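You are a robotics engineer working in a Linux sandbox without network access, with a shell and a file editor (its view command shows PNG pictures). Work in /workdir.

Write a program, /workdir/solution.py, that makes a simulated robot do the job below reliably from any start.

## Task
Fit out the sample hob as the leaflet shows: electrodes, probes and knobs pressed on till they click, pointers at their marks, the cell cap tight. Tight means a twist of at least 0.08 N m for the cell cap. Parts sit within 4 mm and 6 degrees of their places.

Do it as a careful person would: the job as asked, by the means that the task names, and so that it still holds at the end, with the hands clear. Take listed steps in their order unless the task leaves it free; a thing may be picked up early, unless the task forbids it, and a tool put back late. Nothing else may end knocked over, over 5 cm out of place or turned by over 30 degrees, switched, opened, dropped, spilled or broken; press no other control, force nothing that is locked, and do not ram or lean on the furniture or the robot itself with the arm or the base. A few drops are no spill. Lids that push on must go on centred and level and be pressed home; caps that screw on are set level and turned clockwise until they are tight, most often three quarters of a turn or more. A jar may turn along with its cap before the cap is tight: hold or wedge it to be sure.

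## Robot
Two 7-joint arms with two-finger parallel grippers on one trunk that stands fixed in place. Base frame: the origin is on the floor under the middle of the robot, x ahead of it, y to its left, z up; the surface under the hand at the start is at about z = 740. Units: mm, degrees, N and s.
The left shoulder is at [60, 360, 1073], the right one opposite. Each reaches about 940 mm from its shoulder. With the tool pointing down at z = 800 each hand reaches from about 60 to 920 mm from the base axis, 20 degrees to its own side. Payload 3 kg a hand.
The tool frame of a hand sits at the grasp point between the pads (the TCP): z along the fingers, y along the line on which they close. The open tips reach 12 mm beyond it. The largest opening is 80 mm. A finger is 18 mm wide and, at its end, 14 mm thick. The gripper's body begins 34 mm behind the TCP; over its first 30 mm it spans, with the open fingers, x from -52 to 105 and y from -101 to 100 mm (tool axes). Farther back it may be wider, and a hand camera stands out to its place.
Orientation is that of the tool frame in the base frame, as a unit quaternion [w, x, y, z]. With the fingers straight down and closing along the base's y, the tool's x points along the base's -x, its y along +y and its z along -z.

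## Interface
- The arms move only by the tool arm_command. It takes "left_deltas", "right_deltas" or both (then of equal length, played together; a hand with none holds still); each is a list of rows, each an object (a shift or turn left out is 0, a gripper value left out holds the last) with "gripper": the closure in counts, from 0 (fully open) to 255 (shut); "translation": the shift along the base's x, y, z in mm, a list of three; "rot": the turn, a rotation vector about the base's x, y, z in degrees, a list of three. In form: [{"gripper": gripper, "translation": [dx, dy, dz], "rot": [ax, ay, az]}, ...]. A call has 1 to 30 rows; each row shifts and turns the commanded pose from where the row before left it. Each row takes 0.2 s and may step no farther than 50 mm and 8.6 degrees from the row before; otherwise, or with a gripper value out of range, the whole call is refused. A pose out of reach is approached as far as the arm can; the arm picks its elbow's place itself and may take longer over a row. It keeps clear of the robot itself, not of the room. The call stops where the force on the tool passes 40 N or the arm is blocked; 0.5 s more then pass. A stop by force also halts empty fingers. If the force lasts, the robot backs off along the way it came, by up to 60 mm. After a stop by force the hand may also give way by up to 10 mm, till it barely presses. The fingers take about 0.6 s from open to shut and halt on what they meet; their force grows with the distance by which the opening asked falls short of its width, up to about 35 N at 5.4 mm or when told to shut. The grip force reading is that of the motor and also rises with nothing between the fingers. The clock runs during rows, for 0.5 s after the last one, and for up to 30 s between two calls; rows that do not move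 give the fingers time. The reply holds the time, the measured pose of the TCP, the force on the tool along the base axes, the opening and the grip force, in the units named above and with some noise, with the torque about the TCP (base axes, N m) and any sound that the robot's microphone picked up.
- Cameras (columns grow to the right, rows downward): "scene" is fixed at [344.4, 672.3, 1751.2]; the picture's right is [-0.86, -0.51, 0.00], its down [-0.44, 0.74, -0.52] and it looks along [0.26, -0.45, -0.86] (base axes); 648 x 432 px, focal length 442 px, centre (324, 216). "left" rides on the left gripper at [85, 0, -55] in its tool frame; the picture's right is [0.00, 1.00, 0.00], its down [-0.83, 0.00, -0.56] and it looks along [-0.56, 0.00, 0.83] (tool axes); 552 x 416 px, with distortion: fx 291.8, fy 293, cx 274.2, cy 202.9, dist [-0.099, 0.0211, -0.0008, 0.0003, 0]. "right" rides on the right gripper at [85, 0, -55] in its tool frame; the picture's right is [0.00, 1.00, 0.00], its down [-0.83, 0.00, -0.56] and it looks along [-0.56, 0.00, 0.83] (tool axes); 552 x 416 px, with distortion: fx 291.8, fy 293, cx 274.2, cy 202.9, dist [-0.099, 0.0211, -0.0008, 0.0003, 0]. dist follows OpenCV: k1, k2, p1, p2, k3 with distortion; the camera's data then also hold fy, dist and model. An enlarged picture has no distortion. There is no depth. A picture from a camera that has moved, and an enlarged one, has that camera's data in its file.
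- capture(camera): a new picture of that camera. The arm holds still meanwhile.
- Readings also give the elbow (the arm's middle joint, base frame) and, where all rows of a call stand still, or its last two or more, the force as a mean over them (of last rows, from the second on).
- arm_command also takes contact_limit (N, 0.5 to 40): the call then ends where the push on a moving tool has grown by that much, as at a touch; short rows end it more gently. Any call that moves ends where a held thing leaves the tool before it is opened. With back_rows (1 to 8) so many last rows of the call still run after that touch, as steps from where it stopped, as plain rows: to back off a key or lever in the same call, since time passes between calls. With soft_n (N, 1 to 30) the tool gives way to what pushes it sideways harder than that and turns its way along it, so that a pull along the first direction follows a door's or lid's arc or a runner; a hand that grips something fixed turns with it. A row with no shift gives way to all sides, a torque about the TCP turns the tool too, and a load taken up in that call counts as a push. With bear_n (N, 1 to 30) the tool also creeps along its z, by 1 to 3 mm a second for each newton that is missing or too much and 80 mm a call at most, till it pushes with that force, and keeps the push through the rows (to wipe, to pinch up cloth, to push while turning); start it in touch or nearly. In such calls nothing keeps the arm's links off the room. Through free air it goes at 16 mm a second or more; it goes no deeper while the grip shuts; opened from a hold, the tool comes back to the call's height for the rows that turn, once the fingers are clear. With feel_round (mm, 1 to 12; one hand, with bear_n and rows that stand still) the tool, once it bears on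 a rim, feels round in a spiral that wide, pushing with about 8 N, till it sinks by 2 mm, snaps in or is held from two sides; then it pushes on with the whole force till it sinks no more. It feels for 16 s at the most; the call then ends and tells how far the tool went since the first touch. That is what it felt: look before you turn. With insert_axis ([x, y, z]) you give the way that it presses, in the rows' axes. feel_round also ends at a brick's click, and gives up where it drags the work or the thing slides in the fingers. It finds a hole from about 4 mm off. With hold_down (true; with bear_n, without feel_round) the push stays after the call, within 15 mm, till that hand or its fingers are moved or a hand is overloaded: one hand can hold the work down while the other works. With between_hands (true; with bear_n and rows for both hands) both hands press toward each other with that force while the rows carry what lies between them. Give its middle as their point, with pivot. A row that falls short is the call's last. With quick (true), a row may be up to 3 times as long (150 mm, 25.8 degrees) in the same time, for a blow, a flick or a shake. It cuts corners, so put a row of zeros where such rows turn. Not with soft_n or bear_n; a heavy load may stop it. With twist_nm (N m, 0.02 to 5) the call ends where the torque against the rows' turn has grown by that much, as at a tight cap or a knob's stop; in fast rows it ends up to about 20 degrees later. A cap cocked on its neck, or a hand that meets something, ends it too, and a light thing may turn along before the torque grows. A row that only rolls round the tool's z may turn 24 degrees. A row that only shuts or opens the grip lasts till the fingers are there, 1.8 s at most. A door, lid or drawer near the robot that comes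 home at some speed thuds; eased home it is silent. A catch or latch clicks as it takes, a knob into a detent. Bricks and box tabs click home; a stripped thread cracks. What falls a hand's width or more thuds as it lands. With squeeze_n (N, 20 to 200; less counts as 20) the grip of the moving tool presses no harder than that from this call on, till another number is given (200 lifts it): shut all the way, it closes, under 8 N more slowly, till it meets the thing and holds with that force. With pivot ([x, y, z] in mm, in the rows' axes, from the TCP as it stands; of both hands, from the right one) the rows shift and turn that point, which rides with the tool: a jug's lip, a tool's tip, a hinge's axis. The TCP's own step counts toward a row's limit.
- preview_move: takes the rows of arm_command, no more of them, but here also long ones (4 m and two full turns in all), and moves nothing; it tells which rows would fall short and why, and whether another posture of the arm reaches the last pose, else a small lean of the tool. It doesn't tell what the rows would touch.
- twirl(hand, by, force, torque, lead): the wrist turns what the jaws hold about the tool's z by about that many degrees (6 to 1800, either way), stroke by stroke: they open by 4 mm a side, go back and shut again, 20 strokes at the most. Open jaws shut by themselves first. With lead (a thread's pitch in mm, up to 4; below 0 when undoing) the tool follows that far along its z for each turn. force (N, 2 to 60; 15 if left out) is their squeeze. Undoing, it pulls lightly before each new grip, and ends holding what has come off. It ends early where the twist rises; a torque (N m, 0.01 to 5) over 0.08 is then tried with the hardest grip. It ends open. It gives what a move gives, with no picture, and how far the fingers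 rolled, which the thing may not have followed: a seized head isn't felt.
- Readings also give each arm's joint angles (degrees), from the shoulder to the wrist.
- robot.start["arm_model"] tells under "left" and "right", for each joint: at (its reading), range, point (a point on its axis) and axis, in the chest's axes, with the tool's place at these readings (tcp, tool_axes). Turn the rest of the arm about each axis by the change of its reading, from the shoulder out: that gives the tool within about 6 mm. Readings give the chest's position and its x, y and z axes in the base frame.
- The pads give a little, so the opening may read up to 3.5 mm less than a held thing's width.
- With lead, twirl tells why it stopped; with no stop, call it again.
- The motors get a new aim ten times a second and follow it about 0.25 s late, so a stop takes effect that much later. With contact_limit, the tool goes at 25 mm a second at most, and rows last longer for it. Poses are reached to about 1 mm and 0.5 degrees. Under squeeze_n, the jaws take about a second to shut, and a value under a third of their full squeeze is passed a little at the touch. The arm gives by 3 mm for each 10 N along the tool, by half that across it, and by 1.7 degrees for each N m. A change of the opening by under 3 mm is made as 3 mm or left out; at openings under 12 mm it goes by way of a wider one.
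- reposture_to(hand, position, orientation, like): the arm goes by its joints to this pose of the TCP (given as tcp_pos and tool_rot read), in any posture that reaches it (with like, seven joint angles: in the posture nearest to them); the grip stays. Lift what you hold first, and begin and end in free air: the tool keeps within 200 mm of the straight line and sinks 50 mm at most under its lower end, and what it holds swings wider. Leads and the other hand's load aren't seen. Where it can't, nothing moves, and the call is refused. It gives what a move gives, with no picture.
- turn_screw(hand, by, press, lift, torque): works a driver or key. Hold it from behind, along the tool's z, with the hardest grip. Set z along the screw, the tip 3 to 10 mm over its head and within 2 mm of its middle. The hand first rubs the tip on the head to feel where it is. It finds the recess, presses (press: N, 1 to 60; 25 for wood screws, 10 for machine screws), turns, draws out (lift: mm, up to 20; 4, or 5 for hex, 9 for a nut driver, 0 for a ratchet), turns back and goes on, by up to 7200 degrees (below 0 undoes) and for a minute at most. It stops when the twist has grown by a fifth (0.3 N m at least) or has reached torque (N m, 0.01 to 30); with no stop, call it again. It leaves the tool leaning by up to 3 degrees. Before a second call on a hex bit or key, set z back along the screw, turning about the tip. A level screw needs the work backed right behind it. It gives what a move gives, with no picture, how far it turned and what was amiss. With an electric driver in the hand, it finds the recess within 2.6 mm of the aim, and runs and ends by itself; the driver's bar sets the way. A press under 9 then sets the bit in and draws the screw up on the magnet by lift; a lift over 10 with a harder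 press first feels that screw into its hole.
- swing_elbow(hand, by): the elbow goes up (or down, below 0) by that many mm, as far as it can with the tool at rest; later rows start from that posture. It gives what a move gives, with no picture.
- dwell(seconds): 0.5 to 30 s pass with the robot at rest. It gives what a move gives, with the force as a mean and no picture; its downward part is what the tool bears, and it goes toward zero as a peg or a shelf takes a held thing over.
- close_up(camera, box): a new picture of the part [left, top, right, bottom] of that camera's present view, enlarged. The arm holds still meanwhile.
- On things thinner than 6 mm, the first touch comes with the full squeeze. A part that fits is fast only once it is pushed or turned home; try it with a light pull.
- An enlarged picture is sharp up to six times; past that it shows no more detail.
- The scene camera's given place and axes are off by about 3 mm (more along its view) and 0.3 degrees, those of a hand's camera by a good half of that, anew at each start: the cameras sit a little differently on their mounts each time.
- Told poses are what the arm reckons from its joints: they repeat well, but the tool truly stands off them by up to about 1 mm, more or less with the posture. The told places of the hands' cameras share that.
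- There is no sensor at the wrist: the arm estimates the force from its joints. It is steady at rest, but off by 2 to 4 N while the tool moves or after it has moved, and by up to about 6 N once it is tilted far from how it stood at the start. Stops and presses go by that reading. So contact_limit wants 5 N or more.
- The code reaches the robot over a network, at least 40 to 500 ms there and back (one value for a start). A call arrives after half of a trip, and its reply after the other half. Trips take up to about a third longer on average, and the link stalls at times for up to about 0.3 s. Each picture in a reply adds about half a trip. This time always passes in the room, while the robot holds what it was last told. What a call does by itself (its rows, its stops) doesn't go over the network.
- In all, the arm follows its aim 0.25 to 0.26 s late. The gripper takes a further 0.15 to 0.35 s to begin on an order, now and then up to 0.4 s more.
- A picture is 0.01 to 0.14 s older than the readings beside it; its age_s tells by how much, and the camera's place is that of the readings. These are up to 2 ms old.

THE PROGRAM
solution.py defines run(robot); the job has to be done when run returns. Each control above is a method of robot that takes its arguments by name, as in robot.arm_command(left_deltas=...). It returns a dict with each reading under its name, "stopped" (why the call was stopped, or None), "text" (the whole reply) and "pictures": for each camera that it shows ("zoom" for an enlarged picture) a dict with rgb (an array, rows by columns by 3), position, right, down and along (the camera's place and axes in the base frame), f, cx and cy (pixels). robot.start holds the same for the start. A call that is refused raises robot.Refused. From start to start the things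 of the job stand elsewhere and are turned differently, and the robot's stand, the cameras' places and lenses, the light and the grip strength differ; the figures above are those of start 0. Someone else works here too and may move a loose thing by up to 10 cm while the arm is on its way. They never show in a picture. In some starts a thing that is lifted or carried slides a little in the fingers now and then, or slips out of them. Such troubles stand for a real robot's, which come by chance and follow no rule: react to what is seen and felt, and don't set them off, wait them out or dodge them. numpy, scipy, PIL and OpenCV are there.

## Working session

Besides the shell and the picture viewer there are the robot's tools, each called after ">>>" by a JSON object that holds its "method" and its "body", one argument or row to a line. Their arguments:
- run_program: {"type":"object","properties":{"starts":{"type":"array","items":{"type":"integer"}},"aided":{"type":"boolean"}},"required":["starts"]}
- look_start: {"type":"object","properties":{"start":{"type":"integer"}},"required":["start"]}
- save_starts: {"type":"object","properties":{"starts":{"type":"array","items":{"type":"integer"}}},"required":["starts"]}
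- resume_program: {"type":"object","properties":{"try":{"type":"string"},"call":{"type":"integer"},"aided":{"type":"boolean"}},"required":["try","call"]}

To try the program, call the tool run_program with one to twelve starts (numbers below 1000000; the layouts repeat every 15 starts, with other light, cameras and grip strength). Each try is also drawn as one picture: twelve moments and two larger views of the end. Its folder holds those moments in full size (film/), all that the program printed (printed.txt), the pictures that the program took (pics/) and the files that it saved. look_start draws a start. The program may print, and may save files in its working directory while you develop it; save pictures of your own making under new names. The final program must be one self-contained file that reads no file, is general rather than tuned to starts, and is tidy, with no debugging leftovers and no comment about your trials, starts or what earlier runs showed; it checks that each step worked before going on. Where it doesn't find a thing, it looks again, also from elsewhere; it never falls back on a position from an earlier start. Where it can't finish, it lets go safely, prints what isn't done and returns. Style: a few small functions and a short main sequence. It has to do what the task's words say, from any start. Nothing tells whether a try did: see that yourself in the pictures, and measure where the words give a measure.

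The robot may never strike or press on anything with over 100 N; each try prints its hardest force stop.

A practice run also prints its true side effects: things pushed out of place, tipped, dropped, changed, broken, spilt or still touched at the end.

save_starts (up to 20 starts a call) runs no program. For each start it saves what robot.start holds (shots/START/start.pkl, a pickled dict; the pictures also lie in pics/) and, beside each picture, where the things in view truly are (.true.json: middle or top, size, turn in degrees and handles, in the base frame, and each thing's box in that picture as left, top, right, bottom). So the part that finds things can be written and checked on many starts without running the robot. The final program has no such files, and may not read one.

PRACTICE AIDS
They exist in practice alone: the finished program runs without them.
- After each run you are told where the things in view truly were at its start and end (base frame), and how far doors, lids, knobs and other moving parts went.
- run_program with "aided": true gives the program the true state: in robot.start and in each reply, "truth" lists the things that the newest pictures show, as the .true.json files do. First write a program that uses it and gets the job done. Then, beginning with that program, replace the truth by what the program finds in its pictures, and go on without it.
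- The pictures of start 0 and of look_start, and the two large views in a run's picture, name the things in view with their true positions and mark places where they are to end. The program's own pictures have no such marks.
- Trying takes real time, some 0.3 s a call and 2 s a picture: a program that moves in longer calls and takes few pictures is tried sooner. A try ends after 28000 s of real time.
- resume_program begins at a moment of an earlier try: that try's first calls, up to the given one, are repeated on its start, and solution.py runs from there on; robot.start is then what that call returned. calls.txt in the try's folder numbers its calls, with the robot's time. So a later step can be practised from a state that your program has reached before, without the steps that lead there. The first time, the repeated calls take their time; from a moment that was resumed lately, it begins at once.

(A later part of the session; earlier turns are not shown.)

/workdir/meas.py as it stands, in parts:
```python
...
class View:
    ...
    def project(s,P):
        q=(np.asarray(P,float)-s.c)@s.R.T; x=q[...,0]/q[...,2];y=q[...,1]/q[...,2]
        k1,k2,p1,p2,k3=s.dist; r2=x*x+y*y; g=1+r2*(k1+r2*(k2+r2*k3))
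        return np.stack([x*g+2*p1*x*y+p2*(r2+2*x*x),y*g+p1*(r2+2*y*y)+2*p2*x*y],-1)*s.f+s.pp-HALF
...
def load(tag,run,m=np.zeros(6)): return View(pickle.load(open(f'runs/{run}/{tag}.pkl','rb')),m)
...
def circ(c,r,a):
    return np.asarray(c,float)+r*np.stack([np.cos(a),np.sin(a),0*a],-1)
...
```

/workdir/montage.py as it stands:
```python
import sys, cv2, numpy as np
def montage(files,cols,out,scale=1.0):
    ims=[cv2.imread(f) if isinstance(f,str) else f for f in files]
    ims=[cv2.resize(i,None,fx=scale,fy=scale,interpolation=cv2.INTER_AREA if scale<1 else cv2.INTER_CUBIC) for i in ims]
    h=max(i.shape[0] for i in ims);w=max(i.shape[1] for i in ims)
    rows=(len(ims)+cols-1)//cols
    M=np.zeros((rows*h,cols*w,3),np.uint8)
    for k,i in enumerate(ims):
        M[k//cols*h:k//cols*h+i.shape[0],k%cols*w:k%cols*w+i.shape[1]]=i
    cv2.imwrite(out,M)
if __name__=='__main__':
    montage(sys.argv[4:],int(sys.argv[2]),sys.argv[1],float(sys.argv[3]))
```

>>> {"method": "run_program", "body": {
  "starts": [0,3,4,8],
  "aided": true
}}

```text
start 0: the program ran to its end; ended at 202 s after 123 calls; force stops 0; side effects: none; picture: runs/011_start0/film.png
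truly, at the start (base frame, mm): drip pan middle [618.0, 442.0, 747.0], turned -95.0 degrees; burner crown middle [826.0, 608.0, 753.0], turned -99.0 degrees; flame ring middle [700.0, 588.0, 746.0], turned -80.0 degrees; centre cap middle [567.0, 276.0, 748.0], turned -73.0 degrees; pan support middle [821.0, 422.0, 769.0], turned -89.0 degrees; knob seal middle [577.0, 565.0, 743.0], turned -80.0 degrees; drip pan middle [619.0, -253.0, 747.0], turned -89.0 degrees; burner crown middle [820.0, -385.0, 753.0], turned -118.0 degrees; flame ring middle [687.0, -418.0, 746.0], turned -102.0 degrees; centre cap middle [583.0, -77.0, 748.0], turned -71.0 degrees; pan support middle [865.0, -225.0, 769.0], turned -86.0 degrees; knob seal middle [589.0, -390.0, 743.0], turned -106.0 degrees; igniter cell middle [588.0, 100.0, 769.0], turned -90.0 degrees; burner electrode middle [588.0, 195.0, 767.0], turned -90.0 degrees; flame probe middle [588.0, 150.0, 767.0], turned -90.0 degrees; pointer knob middle [588.0, 328.0, 751.0], turned -90.0 degrees
truly, at the end (base frame, mm): drip pan middle [618.0, 442.0, 747.0], turned -95.0 degrees; burner crown middle [826.0, 608.0, 753.0], turned -99.0 degrees; flame ring middle [700.0, 588.0, 746.0], turned -80.0 degrees; centre cap middle [567.0, 276.0, 748.0], turned -73.0 degrees; pan support middle [821.0, 422.0, 769.0], turned -89.0 degrees; knob seal middle [577.0, 565.0, 743.0], turned -80.0 degrees; drip pan middle [810.0, -22.0, 805.0], turned -88.0 degrees; burner crown middle [841.0, -384.0, 753.0], turned -104.0 degrees; flame ring middle [809.0, -22.0, 816.0], turned -99.0 degrees; centre cap middle [810.0, -22.0, 828.0], turned -73.0 degrees; pan support middle [810.0, -21.0, 827.0], turned -89.0 degrees; knob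 seal middle [589.0, -390.0, 743.0], turned -106.0 degrees; igniter cell middle [588.0, 100.0, 769.0], turned -90.0 degrees; burner electrode middle [588.0, 195.0, 767.0], turned -90.0 degrees; flame probe middle [588.0, 150.0, 767.0], turned -90.0 degrees; pointer knob middle [588.0, 328.0, 751.0], turned -90.0 degrees
0.    0.   -0. ]
   opening 14.3 0.0
== crown
   opening 78.6 0.1
   ! stopped in row 3 (right hand): the force on the tool changed by as much as was asked; the commanded pose now lies on the row's line, as far along as the tool got
at pick [ 810.4 -383.9  773.6  180.1   22.1    0. ] F [-0.2  0.8  0.6] T [-17.  -8.   6.] op 78.6 t 124.1
   ! stopped in row 1 (right hand): the held thing left the tool; the commanded pose is now the measured one
   opening 0.0 23.3
shut [ 809.9 -385.2  779.3  180.1   22.3    0. ] F [ 0.9 -0.8  0.2] T [ 3.  0. -4.] op 0.0 t 125.9
lifted [ 810.4 -386.6  905.4  180.2   22.3    0. ] F [ 0.2  0.4 -1.6] T [ -7. -22.  -3.] op 0.0 t 128.9
over [801.3 -26.5 864.9 199.7  20.9   7.6] F [-0.4  0.9  0.1] T [-19. -14.  -2.] op 0.0 t 133.6
   ! stopped in row 3 (right hand): the force on the tool changed by as much as was asked; the commanded pose now lies on the row's line, as far along as the tool got
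touch [801.8 -26.4 850.3 199.7  20.9   7.6] F [ 0.8  1.  -0.6] T [-12. -14.  -2.] op 0.0 t 135.9
   want [801.2 -25.2 832.7 200.   20.7   7.5]
   opening 79.0 0.0
== ring
   opening 26.0 0.1
at pick [ 668.1 -452.3  758.1  -27.8   -0.1   -0.1] F [ 0.8 -1.1 -0.4] T [ 4. -2. 14.] op 26.0 t 153.4
   opening 11.2 35.0
shut [ 668.  -452.4  758.   -27.8   -0.1   -0.1] F [ 1.3 -0.9 -0.5] T [-6. -8.  8.] op 11.2 t 154.8
lifted [ 667.8 -452.7  899.9  -27.8    0.1   -0. ] F [-0.7  0.9 -3.3] T [-21. -14.  -8.] op 11.2 t 158.3
over [791.  -56.7 866.6 -27.7   0.1  -0.1] F [-1.3  1.3 -2.9] T [-23. -22.  12.] op 11.2 t 163.2
touch [791.  -56.7 836.2 -27.7   0.1  -0.1] F [ 0.7  0.3 -2.1] T [-13.  16.  18.] op 11.2 t 165.6
   want [791.7 -56.4 840.  -28.    0.   -0. ]
   opening 19.2 0.0
== sup
   opening 26.2 0.1
at pick [ 830.6 -263.9  799.3  229.4    9.6   11.3] F [-0.2  1.2  0.5] T [-12.  -9.   0.] op 26.2 t 185.8
   opening 5.5 35.1
shut [ 830.5 -264.4  798.5  229.2    9.7   11.1] F [ 0.4  1.4 -0.2] T [-22.   1. -11.] op 5.5 t 187.2
lifted [ 830.5 -264.3  939.9  229.4    9.4   11.3] F [-0.6  0.8 -5. ] T [-12.   1. -19.] op 5.5 t 190.4
over [773.3 -59.  883.2 225.6  10.6  10.7] F [-0.7  0.8 -4.8] T [-20.   2.   0.] op 5.5 t 194.6
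   ! stopped in row 3 (right hand): the force on the tool changed by as much as was asked; the commanded pose now lies on the row's line, as far along as the tool got
touch [773.3 -58.5 856.8 225.7  10.6  10.7] F [ 0.5  1.1 -2. ] T [-19.   4.  -4.] op 5.5 t 197.4
   want [772.1 -59.9 856.8 225.   10.6  10.6]
   opening 20.5 0.0

start 3: the program ran to its end; ended at 48 s after 35 calls; force stops 0; side effects: none; picture: runs/011_start3/film.png
truly, at the start (base frame, mm): drip pan middle [623.0, 443.0, 747.0], turned -100.0 degrees; burner crown middle [902.0, 621.0, 753.0], turned -60.0 degrees; flame ring middle [689.0, 623.0, 746.0], turned -82.0 degrees; centre cap middle [599.0, 277.0, 748.0], turned -100.0 degrees; pan support middle [821.0, 427.0, 769.0], turned -89.0 degrees; knob seal middle [569.0, 588.0, 743.0], turned -78.0 degrees; drip pan middle [624.0, -245.0, 747.0], turned -100.0 degrees; burner crown middle [874.0, -424.0, 753.0], turned -78.0 degrees; flame ring middle [704.0, -410.0, 746.0], turned -109.0 degrees; centre cap middle [602.0, -60.0, 748.0], turned -72.0 degrees; pan support middle [845.0, -232.0, 769.0], turned -91.0 degrees; knob seal middle [587.0, -375.0, 743.0], turned -54.0 degrees; igniter cell middle [588.0, 100.0, 769.0], turned -90.0 degrees; burner electrode middle [588.0, 195.0, 767.0], turned -90.0 degrees; flame probe middle [588.0, 150.0, 767.0], turned -90.0 degrees; pointer knob middle [595.0, 328.0, 751.0], turned -90.0 degrees
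truly, at the end (base frame, mm): drip pan middle [623.0, 443.0, 747.0], turned -100.0 degrees; burner crown middle [902.0, 621.0, 753.0], turned -60.0 degrees; flame ring middle [689.0, 623.0, 746.0], turned -82.0 degrees; centre cap middle [599.0, 277.0, 748.0], turned -100.0 degrees; pan support middle [821.0, 427.0, 769.0], turned -89.0 degrees; knob seal middle [569.0, 588.0, 743.0], turned -78.0 degrees; drip pan middle [624.0, -245.0, 747.0], turned -100.0 degrees; burner crown middle [874.0, -424.0, 753.0], turned -78.0 degrees; flame ring middle [704.0, -410.0, 746.0], turned -109.0 degrees; centre cap middle [602.0, -60.0, 748.0], turned -72.0 degrees; pan support middle [845.0, -232.0, 769.0], turned -91.0 degrees; knob seal middle [587.0, -375.0, 743.0], turned -54.0 degrees; igniter cell middle [684.0, 100.0, 797.0], turned -90.0 degrees; burner electrode middle [588.0, 195.0, 767.0], turned -90.0 degrees; flame probe middle [588.0, 150.0, 767.0], turned -90.0 degrees; pointer knob middle [595.0, 328.0, 751.0], turned -90.0 degrees
== cell
   opening 29.9 0.0
at pick [ 588.9   99.2  795.  -180.1   -0.1   -0.2] F [0.2 0.7 0.5] T [-3. -6. 21.] op 29.9 t 12.1
   opening 12.9 29.5
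shut [ 589.    99.3  795.1 -180.1   -0.1   -0.2] F [0.1 0.7 0.3] T [-2. -7. 20.] op 12.9 t 13.3
lifted [ 588.8   99.6  898.9 -180.1   -0.1   -0.2] F [-0.5 -0.5  0.1] T [9. 6. 1.] op 12.9 t 16.0
above [ 915.4  261.3  859.6 -160.2   26.3    9.5] F [-1.5 -1.4 -1.2] T [17. -3.  3.] op 12.9 t 19.9
red [939.7 316.6 760. ]
   ! stopped in row 7 (left hand): the force on the tool changed by as much as was asked; the commanded pose now lies on the row's line, as far along as the tool got
down [ 917.8  275.7  797.6 -160.2   26.3    9.5] F [-0.6 -1.3  0.3] T [32. -8.  2.] op 12.9 t 24.5
pushed [ 918.6  316.8  793.8 -160.2   26.3    9.5] F [-2.4 -1.1 -1.6] T [ 17. -25.  17.] op 12.9 t 27.3
red [934.2 349.1 760. ]
pushed [ 913.2  348.9  794.3 -160.2   26.3    9.4] F [-1.5 -2.  -1.5] T [26. -6. 21.] op 12.9 t 31.4
red [932.7 382.  760. ]
pushed [ 911.7  382.1  793.9 -160.1   26.3    9.6] F [-1.5 -1.6 -1.3] T [ 19. -16.   0.] op 12.9 t 35.6
red [930.4 414.8 760. ]
   ! stopped in row 6 (left hand): the force on the tool changed by as much as was asked; the commanded pose now lies on the row's line, as far along as the tool got
touch [ 685.2  100.8  823.1 -180.     0.2    0. ] F [-1.  0.  0.] T [ 30. -15.  -1.] op 12.9 t 45.2
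   opening 25.8 0.0

start 4: the program ran to its end; ended at 48 s after 36 calls; force stops 0; side effects: none; picture: runs/011_start4/film.png
truly, at the start (base frame, mm): drip pan middle [614.0, 432.0, 747.0], turned -92.0 degrees; burner crown middle [862.0, 616.0, 753.0], turned -66.0 degrees; flame ring middle [702.0, 589.0, 746.0], turned -99.0 degrees; centre cap middle [562.0, 260.0, 748.0], turned -69.0 degrees; pan support middle [818.0, 436.0, 769.0], turned -92.0 degrees; knob seal middle [593.0, 611.0, 743.0], turned -121.0 degrees; drip pan middle [651.0, -248.0, 747.0], turned -98.0 degrees; burner crown middle [832.0, -393.0, 753.0], turned -83.0 degrees; flame ring middle [706.0, -417.0, 746.0], turned -79.0 degrees; centre cap middle [564.0, -59.0, 748.0], turned -82.0 degrees; pan support middle [846.0, -237.0, 769.0], turned -84.0 degrees; knob seal middle [586.0, -409.0, 743.0], turned -84.0 degrees; igniter cell middle [588.0, 100.0, 769.0], turned -90.0 degrees; burner electrode middle [588.0, 195.0, 767.0], turned -90.0 degrees; flame probe middle [588.0, 150.0, 767.0], turned -90.0 degrees; pointer knob middle [593.0, 316.0, 751.0], turned -99.0 degrees
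truly, at the end (base frame, mm): drip pan middle [614.0, 432.0, 747.0], turned -92.0 degrees; burner crown middle [862.0, 616.0, 753.0], turned -66.0 degrees; flame ring middle [702.0, 589.0, 746.0], turned -99.0 degrees; centre cap middle [562.0, 260.0, 748.0], turned -69.0 degrees; pan support middle [818.0, 436.0, 769.0], turned -92.0 degrees; knob seal middle [685.0, 175.0, 801.0], turned -113.0 degrees; drip pan middle [651.0, -248.0, 747.0], turned -98.0 degrees; burner crown middle [832.0, -393.0, 753.0], turned -83.0 degrees; flame ring middle [706.0, -417.0, 746.0], turned -79.0 degrees; centre cap middle [564.0, -59.0, 748.0], turned -82.0 degrees; pan support middle [846.0, -237.0, 769.0], turned -84.0 degrees; knob seal middle [586.0, -409.0, 743.0], turned -84.0 degrees; igniter cell middle [588.0, 100.0, 769.0], turned -90.0 degrees; burner electrode middle [588.0, 195.0, 767.0], turned -90.0 degrees; flame probe middle [588.0, 150.0, 767.0], turned -90.0 degrees; pointer knob middle [685.0, 175.0, 817.0], turned -91.0 degrees
== seal
   opening 58.0 0.0
at pick [592.6 610.9 753.3   0.    0.    0. ] F [-0.4  0.8 -2. ] T [-17.   6.   7.] op 58.0 t 9.5
   opening 38.4 22.4
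shut [592.7 610.9 753.2   0.    0.    0. ] F [-0.3  1.2 -1.8] T [-21.   7.  10.] op 38.4 t 11.0
lifted [592.8 611.  899.8   0.    0.    0. ] F [-0.9  2.1 -0.9] T [-13.  10.  12.] op 38.4 t 13.9
over [684.9 175.2 838.3   0.    0.   -0.1] F [-0.2  1.  -1.8] T [-6. 16. 24.] op 38.2 t 18.5
   ! stopped in row 3 (left hand): the force on the tool changed by as much as was asked; the commanded pose now lies on the row's line, as far along as the tool got
touch [685.7 175.2 810.3   0.    0.   -0.1] F [ 0.8  1.2 -0.7] T [ 3. 15. 17.] op 40.0 t 20.8
   want [685.  175.  811.5   0.    0.    0. ]
   opening 52.0 0.1
== knob
   opening 49.0 0.0
at pick [593.  315.9 757.   -8.8   0.    0.3] F [-0.4  0.6 -0.4] T [ 0.  2. 18.] op 49.0 t 31.2
   opening 35.4 22.8
shut [593.  315.9 757.   -8.8   0.    0.3] F [-0.4  0.5 -0.6] T [ 0.  2. 19.] op 35.4 t 33.4
lifted [592.8 315.8 900.1  -8.8   0.    0.3] F [-0.6  1.2 -1. ] T [-20.  -6.   0.] op 35.4 t 36.2
over [685.1 175.4 848.   -0.1  -0.2   0. ] F [ 0.2  0.1 -1. ] T [-11.  -3.  27.] op 35.4 t 39.4
   ! stopped in row 3 (left hand): the force on the tool changed by as much as was asked; the commanded pose now lies on the row's line, as far along as the tool got
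touch [685.2 175.3 823.4  -0.1  -0.2   0. ] F [ 0.   0.7 -0.7] T [-16.  12.  16.] op 35.4 t 41.5
   want [685. 175. 821.   0.   0.   0.]
   ! heard: snap
pressed [685.5 175.6 820.8  -0.1   0.2  -0. ] F [-8.7  3.7 21.3] T [-7. 13. 24.] op 35.7 t 43.6
   opening 45.6 0.0

start 8: the program ran to its end; ended at 161 s after 64 calls; force stops 0; side effects: none; picture: runs/011_start8/film.png
truly, at the start (base frame, mm): drip pan middle [638.0, 447.0, 747.0], turned -99.0 degrees; burner crown middle [846.0, 604.0, 753.0], turned -104.0 degrees; flame ring middle [693.0, 596.0, 746.0], turned -98.0 degrees; centre cap middle [566.0, 258.0, 748.0], turned -89.0 degrees; pan support middle [827.0, 435.0, 769.0], turned -91.0 degrees; knob seal middle [573.0, 608.0, 743.0], turned -89.0 degrees; drip pan middle [627.0, -235.0, 747.0], turned -90.0 degrees; burner crown middle [868.0, -407.0, 753.0], turned -112.0 degrees; flame ring middle [690.0, -371.0, 746.0], turned -93.0 degrees; centre cap middle [596.0, -61.0, 748.0], turned -92.0 degrees; pan support middle [918.0, -238.0, 769.0], turned -88.0 degrees; knob seal middle [593.0, -363.0, 743.0], turned -98.0 degrees; igniter cell middle [588.0, 100.0, 769.0], turned -90.0 degrees; burner electrode middle [588.0, 195.0, 767.0], turned -90.0 degrees; flame probe middle [588.0, 150.0, 767.0], turned -90.0 degrees; pointer knob middle [578.0, 329.0, 751.0], turned -105.0 degrees
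truly, at the end (base frame, mm): drip pan middle [638.0, 447.0, 747.0], turned -99.0 degrees; burner crown middle [846.0, 604.0, 753.0], turned -104.0 degrees; flame ring middle [693.0, 596.0, 746.0], turned -98.0 degrees; centre cap middle [566.0, 258.0, 748.0], turned -89.0 degrees; pan support middle [810.0, 222.0, 827.0], turned -90.0 degrees; knob seal middle [573.0, 608.0, 743.0], turned -89.0 degrees; drip pan middle [627.0, -235.0, 747.0], turned -90.0 degrees; burner crown middle [868.0, -407.0, 753.0], turned -112.0 degrees; flame ring middle [690.0, -371.0, 746.0], turned -93.0 degrees; centre cap middle [596.0, -61.0, 748.0], turned -92.0 degrees; pan support middle [918.0, -238.0, 769.0], turned -88.0 degrees; knob seal middle [593.0, -363.0, 743.0], turned -98.0 degrees; igniter cell middle [685.0, 100.0, 797.0], turned -90.0 degrees; burner electrode middle [588.0, 195.0, 767.0], turned -90.0 degrees; flame probe middle [588.0, 150.0, 767.0], turned -90.0 degrees; pointer knob middle [578.0, 329.0, 751.0], turned -105.0 degrees
  -0.7 -0.1] T [13. 21. -2.] op 12.9 t 39.2
over [685.5 101.6 847.    0.    0.1  -0.1] F [ 2.1 -1.9 -0.8] T [12. 25.  2.] op 12.9 t 41.9
   ! stopped in row 3 (left hand): the force on the tool changed by as much as was asked; the commanded pose now lies on the row's line, as far along as the tool got
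touch [685.3 101.  822.3   0.    0.1  -0.1] F [ 2.6  0.4 -0.3] T [ 2. 35.  9.] op 12.9 t 44.1
   want [685. 100. 820.   0.   0.   0.]
   opening 23.8 0.1
red [944.1 413.2 760. ]
every row is in reach
   opening 47.9 0.1
at cap [ 941.1  412.3  765.8 -171.    41.4    5.1] F [ 3.6 -0.6  8.4] T [-62.  48.  46.] op 47.9 t 60.0
[ 938.8  412.5  760.9 -172.    41.6    5.8]
   opening 31.4 28.2
   ! stopped in row 3 (left hand): the force on the tool changed by as much as was asked; the commanded pose now lies on the row's line, as far along as the tool got
touch [ 680.3  100.8  835.3 -179.8   42.3   -0. ] F [ 1.1 -0.3  0.1] T [5. 8. 7.] op 31.4 t 72.4
z 829.356
   opening 46.2 0.0
   opening 31.0 28.4
gripped [684.8 100.7 837.8  -0.2   0.3  -0.1] F [ 1.8 -2.1  1.3] T [-3. 33. -3.] op 31.0 t 84.6
   ! fingers rolled: 360.0
   ! strokes: 3
twirled [684.6 100.6 835.9 179.7   0.1  -0.1] F [ 1.4 -1.4 -0.4] T [23. 15. -3.] op 48.2 t 104.4
time_s: 104.4
left_tcp_pos: [684.6, 100.6, 835.9]
left_tool_rot: [0.001, 1.0, -0.003, 0.001]
left_wrist_force: [1.4, -1.4, -0.4]
left_mean force: [1.64, -1.09, -0.6]
left_torque: [0.23, 0.15, -0.03]
left_opening: 48.2
left_gripper_force: 0.0
left_joint angles: [9.5, 40.5, 14.8, 97.0, -13.6, 44.1, -1
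   ! fingers rolled: 360.0
   ! strokes: 3
twirled [685.1 100.4 833.5 179.4   0.2   0.2] F [ 2.2 -0.1  2.1] T [-3. 30. -2.] op 48.2 t 133.2
time_s: 133.2
left_tcp_pos: [685.1, 100.4, 833.5]
left_tool_rot: [-0.002, 1.0, -0.005, 0.002]
left_wrist_force: [2.2, -0.1, 2.1]
left_mean force: [2.27, 0.25, 1.81]
left_torque: [-0.03, 0.3, -0.02]
left_opening: 48.2
left_gripper_force: 0.0
left_joint angles: [0.6, 43.1, 25.2, 96.3, -24.3, 45.9, -14
   ! fingers rolled: 173.0
   ! strokes: 3
   ! stopped: the twist at the wrist rose to the torque asked for
twirled [ 685.   100.6  832.9 -137.7    0.5    0.1] F [ 1.  -0.5  0.7] T [  8.  17. -12.] op 48.2 t 159.1
time_s: 159.1
left_tcp_pos: [685.0, 100.6, 832.9]
left_tool_rot: [0.001, 0.933, 0.361, 0.004]
left_wrist_force: [1.0, -0.5, 0.7]
left_mean force: [1.07, -0.64, 0.87]
left_torque: [0.08, 0.17, -0.12]
left_opening: 48.2
left_gripper_force: 0.1
left_joint angles: [4.8, 41.8, 20.2, 96.8, -19.6, 44.4, -1
```

```bash
cd /workdir && python -c "
import pickle,cv2,numpy as np
from montage import montage
L=lambda s,t:np.ascontiguousarray(pickle.load(open(f'runs/011_start{s}/{t}.pkl','rb'))['rgb'][...,::-1])
montage([L(3,'n0'),L(3,'n1'),L(3,'n3'),L(3,'cell_done'),L(8,'red_held'),L(8,'red_set'),L(8,'red_set2'),L(8,'red_done'),L(4,'seal_held'),L(4,'seal_over'),L(4,'knob_over'),L(4,'knob_done'),L(0,'probe_over'),L(0,'elec_over'),L(0,'elec_done'),L(0,'cap_done')],4,'m.png',.75)
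"; head -42 runs/011_start0/printed.txt | cut -c1-150
```

```text
== probe
   opening 26.4 0.1
at pick [586.2  49.4 781.9 180.   22.1   0.1] F [ 0.8  1.9 -0.5] T [-10.  -6.   4.] op 26.4 t 12.9
   opening 9.7 35.1
shut [586.4  49.  782.  180.   22.3   0.1] F [ 0.4  1.4 -0.6] T [ -3. -13.   4.] op 9.7 t 14.3
lifted [586.4  49.6 899.4 180.   22.1   0.1] F [-0.3 -0.2  0.1] T [-2.  3.  0.] op 9.7 t 17.4
over [787.5 -22.2 862.8 180.   22.1   0.1] F [-0.6 -0.2  0.6] T [ -3. -12.   2.] op 9.7 t 22.7
   ! stopped in row 3 (right hand): the force on the tool changed by as much as was asked; the commanded pose now lies on the row's line, as far along
touch [786.9 -22.7 842.1 180.   22.1   0.1] F [ 0.9 -0.3 -0.6] T [ 11. -13. -15.] op 9.7 t 25.4
   want [786.6 -22.  836.6 180.   22.    0. ]
   ! heard: snap
pressed [788.  -22.4 836.  180.   22.5   0.2] F [-2.4 -1.1  8.7] T [  1. -24. -15.] op 9.8 t 27.7
   opening 19.7 0.0
== elec
   opening 25.7 0.1
at pick [586.2   4.7 783.  180.1  22.1  -0.1] F [ 0.9  0.7 -1.3] T [-2. -4.  6.] op 25.7 t 40.4
   opening 9.7 35.0
shut [586.2   4.7 783.  180.1  22.1  -0.1] F [ 0.9  0.8 -1.4] T [-2. -4.  6.] op 9.7 t 41.6
lifted [585.7   4.9 900.6 180.1  22.1  -0.1] F [ 0.   1.3 -1.3] T [-21.  -9.  -4.] op 9.7 t 44.6
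over [830.1 -22.1 864.2 180.1  22.    0. ] F [ 0.4  0.6 -1.4] T [-9. -3.  1.] op 9.7 t 48.7
   ! stopped in row 3 (right hand): the force on the tool changed by as much as was asked; the commanded pose now lies on the row's line, as far along
touch [830.  -22.3 838.4 180.1  22.    0. ] F [1.1 0.2 0.3] T [-7.  3.  7.] op 9.7 t 51.4
   want [829.6 -22.  836.6 180.   22.    0. ]
   ! heard: snap
pressed [829.8 -22.3 837.  180.   22.4   0.1] F [-6.8 -3.9 18.4] T [-13.   9.   6.] op 9.7 t 53.6
   opening 19.7 0.0
== cap
   opening 41.8 0.0
at pick [580.2 -77.3 756.5 179.9  20.   -0.3] F [ 0.7  0.3 -0.3] T [-10.   0.  10.] op 41.8 t 67.0
   opening 26.6 34.6
shut [580.2 -77.5 756.5 179.9  20.   -0.4] F [ 0.7  0.3 -0.5] T [-10.   0.  10.] op 26.6 t 68.9
lifted [580.3 -77.1 899.  179.9  20.   -0.4] F [ 0.9  0.1 -1.4] T [-16.   1.   2.] op 26.6 t 72.1
over [806.7 -21.2 861.6 179.9  19.9  -0.4] F [-0.5  0.5 -1.4] T [ -1. -17.   0.] op 26.6 t 76.0
   ! stopped in row 3 (right hand): the force on the tool changed by as much as was asked; the commanded pose now lies on the row's line, as far along
touch [807.6 -21.7 836.5 179.9  20.   -0.4] F [-0.2  0.9  0. ] T [ -8. -18.  -5.] op 26.6 t 78.8
   want [807.9 -22.  835.6 180.   20.    0. ]
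   opening 36.6 0.0
== pan
   opening 19.6 0.2
at pick [ 583.3 -313.5  758.1  -30.    -0.    -0.5] F [-1.3  0.3  1. ] T [ -8. -17.   8.] op 19.6 t 95.2
   opening 2.3 35.2
shut [ 583.2 -313.4  758.2  -30.     0.    -0.4] F [-1.2  0.7  1.5] T [  5. -14.   4.] op 2.3 t 96.7
```

View /workdir/m.png

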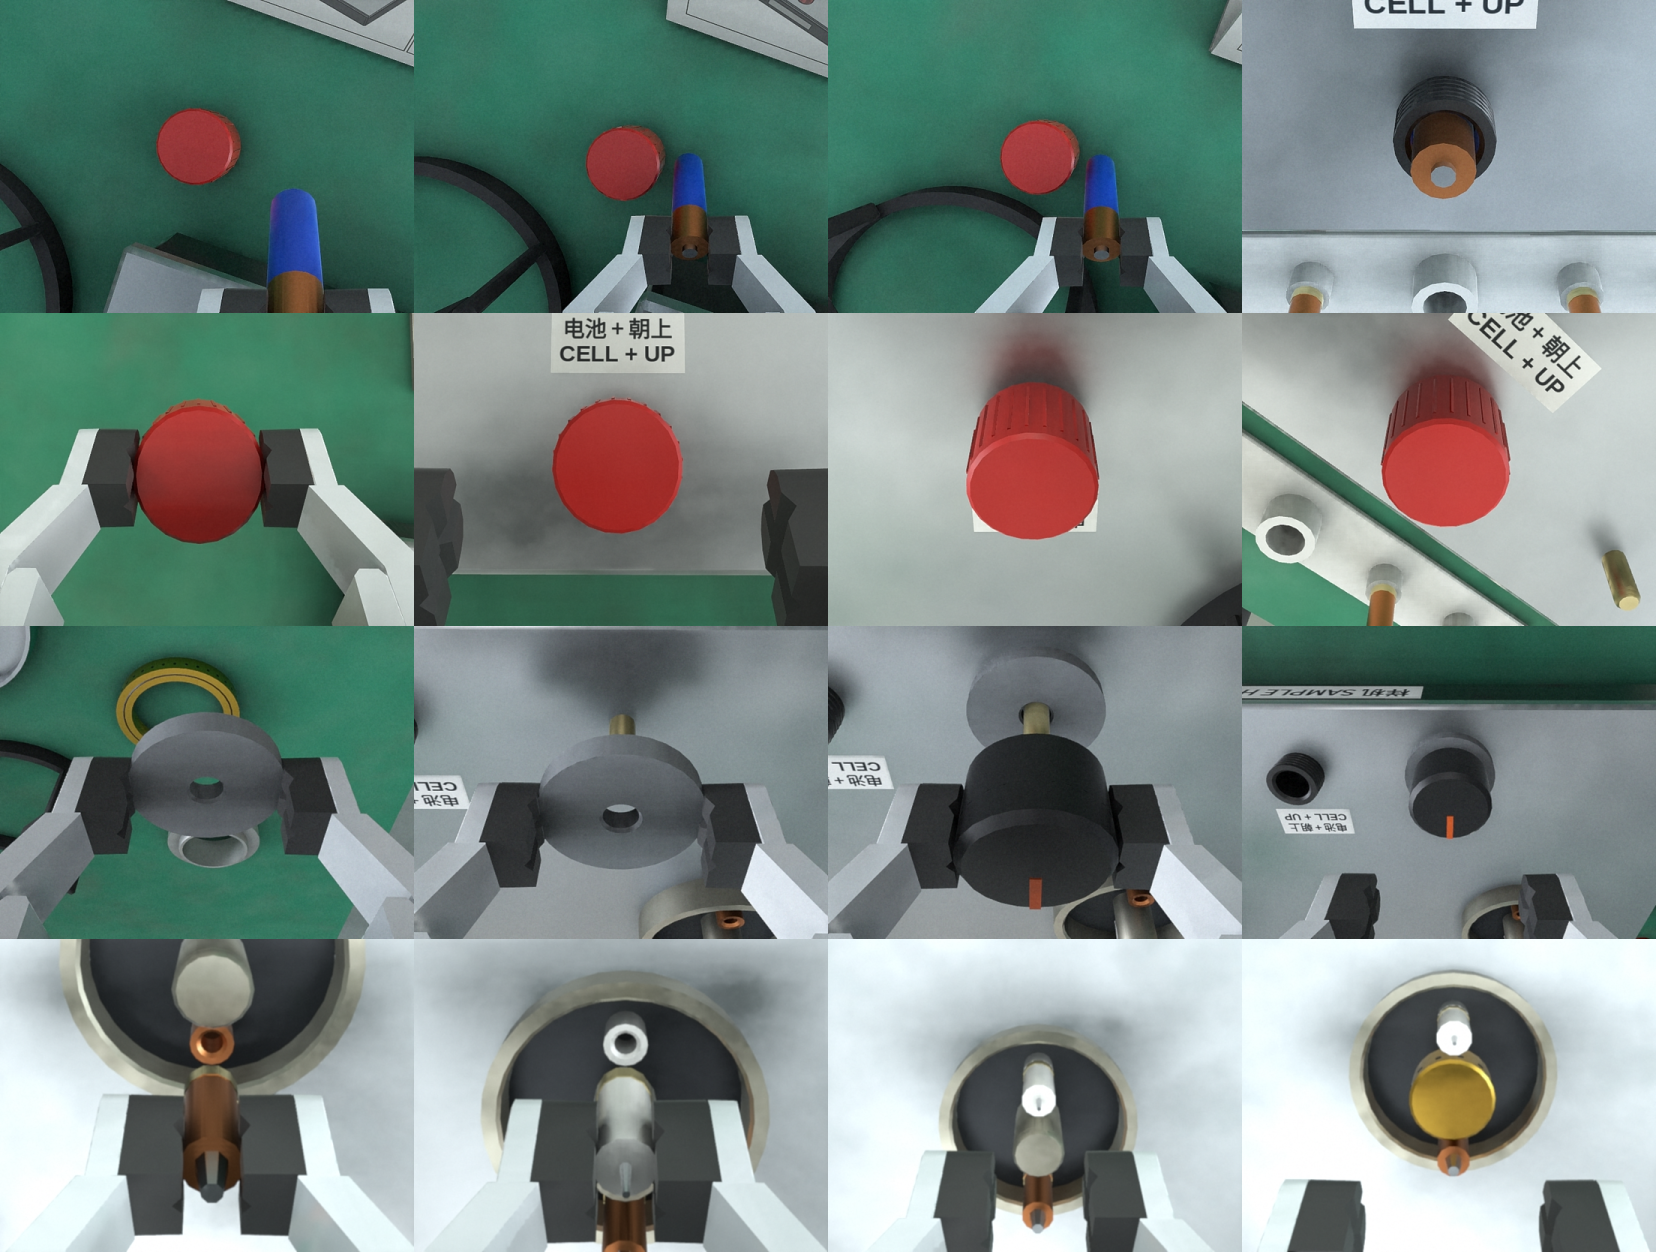

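>>> {"method": "save_starts", "body": {
  "starts": [15,16,17,18,19,20,21,22,23,24,25,26,27,28,29]
}}

```text
shots/15: start.pkl, pics/000_scene.true.json, pics/000_right.true.json, pics/000_left.true.json
shots/16: start.pkl, pics/000_scene.true.json, pics/000_right.true.json, pics/000_left.true.json
shots/17: start.pkl, pics/000_scene.true.json, pics/000_right.true.json, pics/000_left.true.json
shots/18: start.pkl, pics/000_scene.true.json, pics/000_right.true.json, pics/000_left.true.json
shots/19: start.pkl, pics/000_scene.true.json, pics/000_right.true.json, pics/000_left.true.json
shots/20: start.pkl, pics/000_scene.true.json, pics/000_right.true.json, pics/000_left.true.json
shots/21: start.pkl, pics/000_scene.true.json, pics/000_right.true.json, pics/000_left.true.json
shots/22: start.pkl, pics/000_scene.true.json, pics/000_right.true.json, pics/000_left.true.json
shots/23: start.pkl, pics/000_scene.true.json, pics/000_right.true.json, pics/000_left.true.json
shots/24: start.pkl, pics/000_scene.true.json, pics/000_right.true.json, pics/000_left.true.json
shots/25: start.pkl, pics/000_scene.true.json, pics/000_right.true.json, pics/000_left.true.json
shots/26: start.pkl, pics/000_scene.true.json, pics/000_right.true.json, pics/000_left.true.json
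shots/27: start.pkl, pics/000_scene.true.json, pics/000_right.true.json, pics/000_left.true.json
shots/28: start.pkl, pics/000_scene.true.json, pics/000_right.true.json, pics/000_left.true.json
shots/29: start.pkl, pics/000_scene.true.json, pics/000_right.true.json, pics/000_left.true.json
```

```bash
cd /workdir && python -c "
import pickle,cv2,numpy as np
from montage import montage
ims=[]
for s in range(30):
    st=pickle.load(open(f'shots/{s}/start.pkl','rb'))
    ims.append(np.ascontiguousarray(st['pictures']['right']['rgb'][::-1,::-1,::-1]))
montage(ims,6,'m.png',.5)
"
```

```text
(no output)
```

View /workdir/m.png

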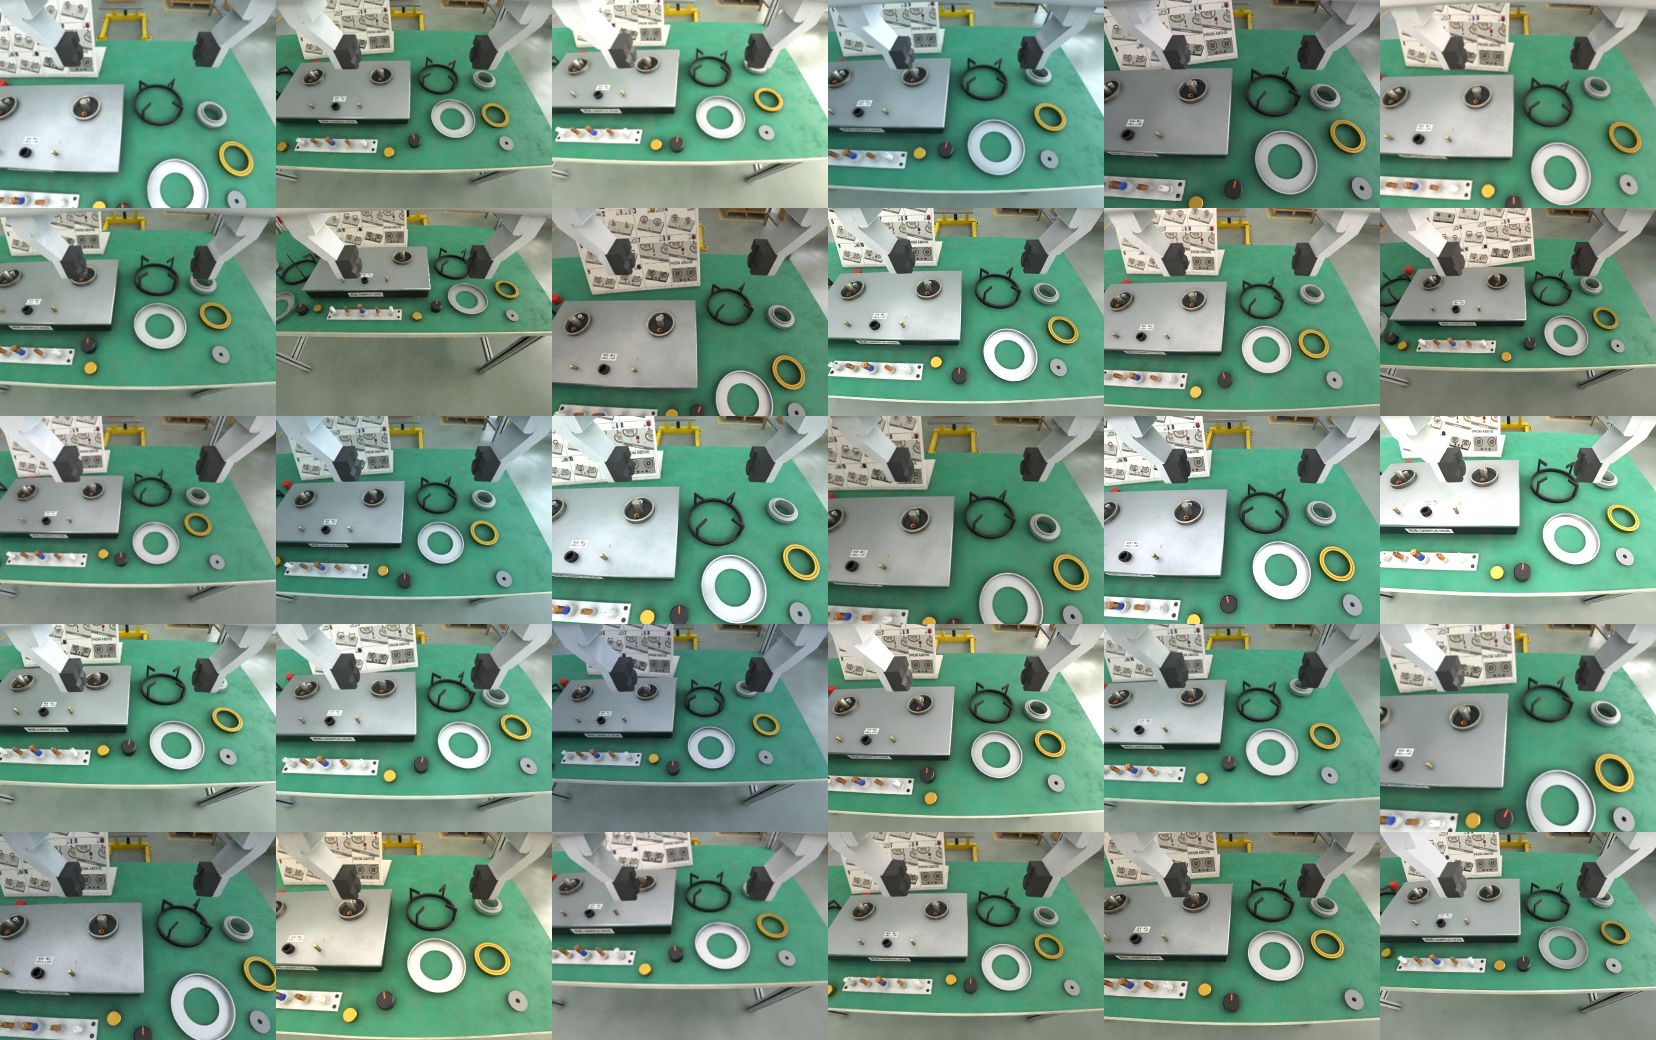

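```bash
cd /workdir && cat > m7.py <<'E'
import pickle,numpy as np,cv2,json,glob
from meas import View,circ
np.set_printoptions(precision=2,suppress=True,linewidth=200)
S={}
face={'drip pan':(54,743),'burner crown':(39,759),'flame ring':(37,753),'centre cap':(6,756),'pan support':(75,752),'knob seal':(13,746),'pointer knob':(10,763)}
mats=[]
for s in range(30):
    st=pickle.load(open(f'shots/{s}/start.pkl','rb'))
    T=json.load(open(f'shots/{s}/pics/000_scene.true.json'))['things']
    for cam in('left','right'):
        v=View(st['pictures'][cam]);im=v.sm
        g=im[(im[...,1]>1.3*im[...,0])&(im[...,1]>1.02*im[...,2])];mat=np.median(g,0);mats.append(mat)
        items=[(t['name'],circ([*t['centre'][:2],face[t['name']][1]],face[t['name']][0],np.linspace(0,6.28,24))) for t in T if t['name'] in face]
        items+=[('hob',circ([740,100,798],60,np.linspace(1,2,9))),('floor',circ([810,222 if cam=='left' else -22,798],27,np.array([1.2,1.5,1.9,-1.2,-1.5,-1.9]))),('mat',circ([760,-330 if cam=='right' else 530,740],5,np.arange(5)))]
        for n,P in items:
            uv=v.project(P)
            if uv.min()<3 or uv[:,0].max()>548 or uv[:,1].max()>300 or ((P-v.c)@v.R[2]).min()<50: continue
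            c=np.median(im[uv[:,1].round().astype(int),uv[:,0].round().astype(int)],0)
            l=np.log(c/mat);S.setdefault(n,[]).append([l[0]-l[1],l[2]-l[1],np.log(c[1]/mat[1])])
print(np.percentile(mats,[0,50,100],axis=0),np.percentile(np.log(np.array(mats)/np.array(mats)[:,1:2]),[0,50,100],axis=0))
for n,a in S.items(): print(n,len(a),np.percentile(a,[5,50,95],axis=0).T.tolist().__repr__() if 0 else np.percentile(a,[5,50,95],axis=0).T.ravel())
E
python m7.py
```

```text
[[ 38.99  88.65  69.03]
 [ 71.79 144.16 113.15]
 [106.17 200.42 159.9 ]] [[-0.87  0.   -0.34]
 [-0.69  0.   -0.26]
 [-0.59  0.   -0.15]]
drip pan 56 [0.64 0.69 0.73 0.21 0.24 0.27 0.27 0.43 0.5 ]
flame ring 59 [ 0.79  0.87  0.93 -0.61 -0.53 -0.43 -0.12  0.07  0.19]
centre cap 71 [ 0.75  0.9   0.97 -0.72 -0.67 -0.47  0.04  0.25  0.33]
knob seal 57 [0.63 0.67 0.71 0.22 0.24 0.26 0.14 0.19 0.28]
pointer knob 32 [ 0.67  0.71  0.74  0.21  0.23  0.25 -0.93 -0.79 -0.73]
mat 60 [-0.06  0.    0.06 -0.02 -0.01  0.   -0.07  0.01  0.06]
burner crown 43 [ 0.57  0.64  0.7   0.16  0.2   0.23 -0.08  0.15  0.28]
pan support 43 [ 0.35  0.5   0.58  0.1   0.15  0.19 -1.14 -0.86 -0.63]
hob 58 [ 0.6   0.65  0.7   0.2   0.23  0.25 -0.    0.2   0.37]
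floor 52 [ 0.61  0.66  0.72  0.19  0.24  0.27 -1.19 -1.02 -0.67]
```

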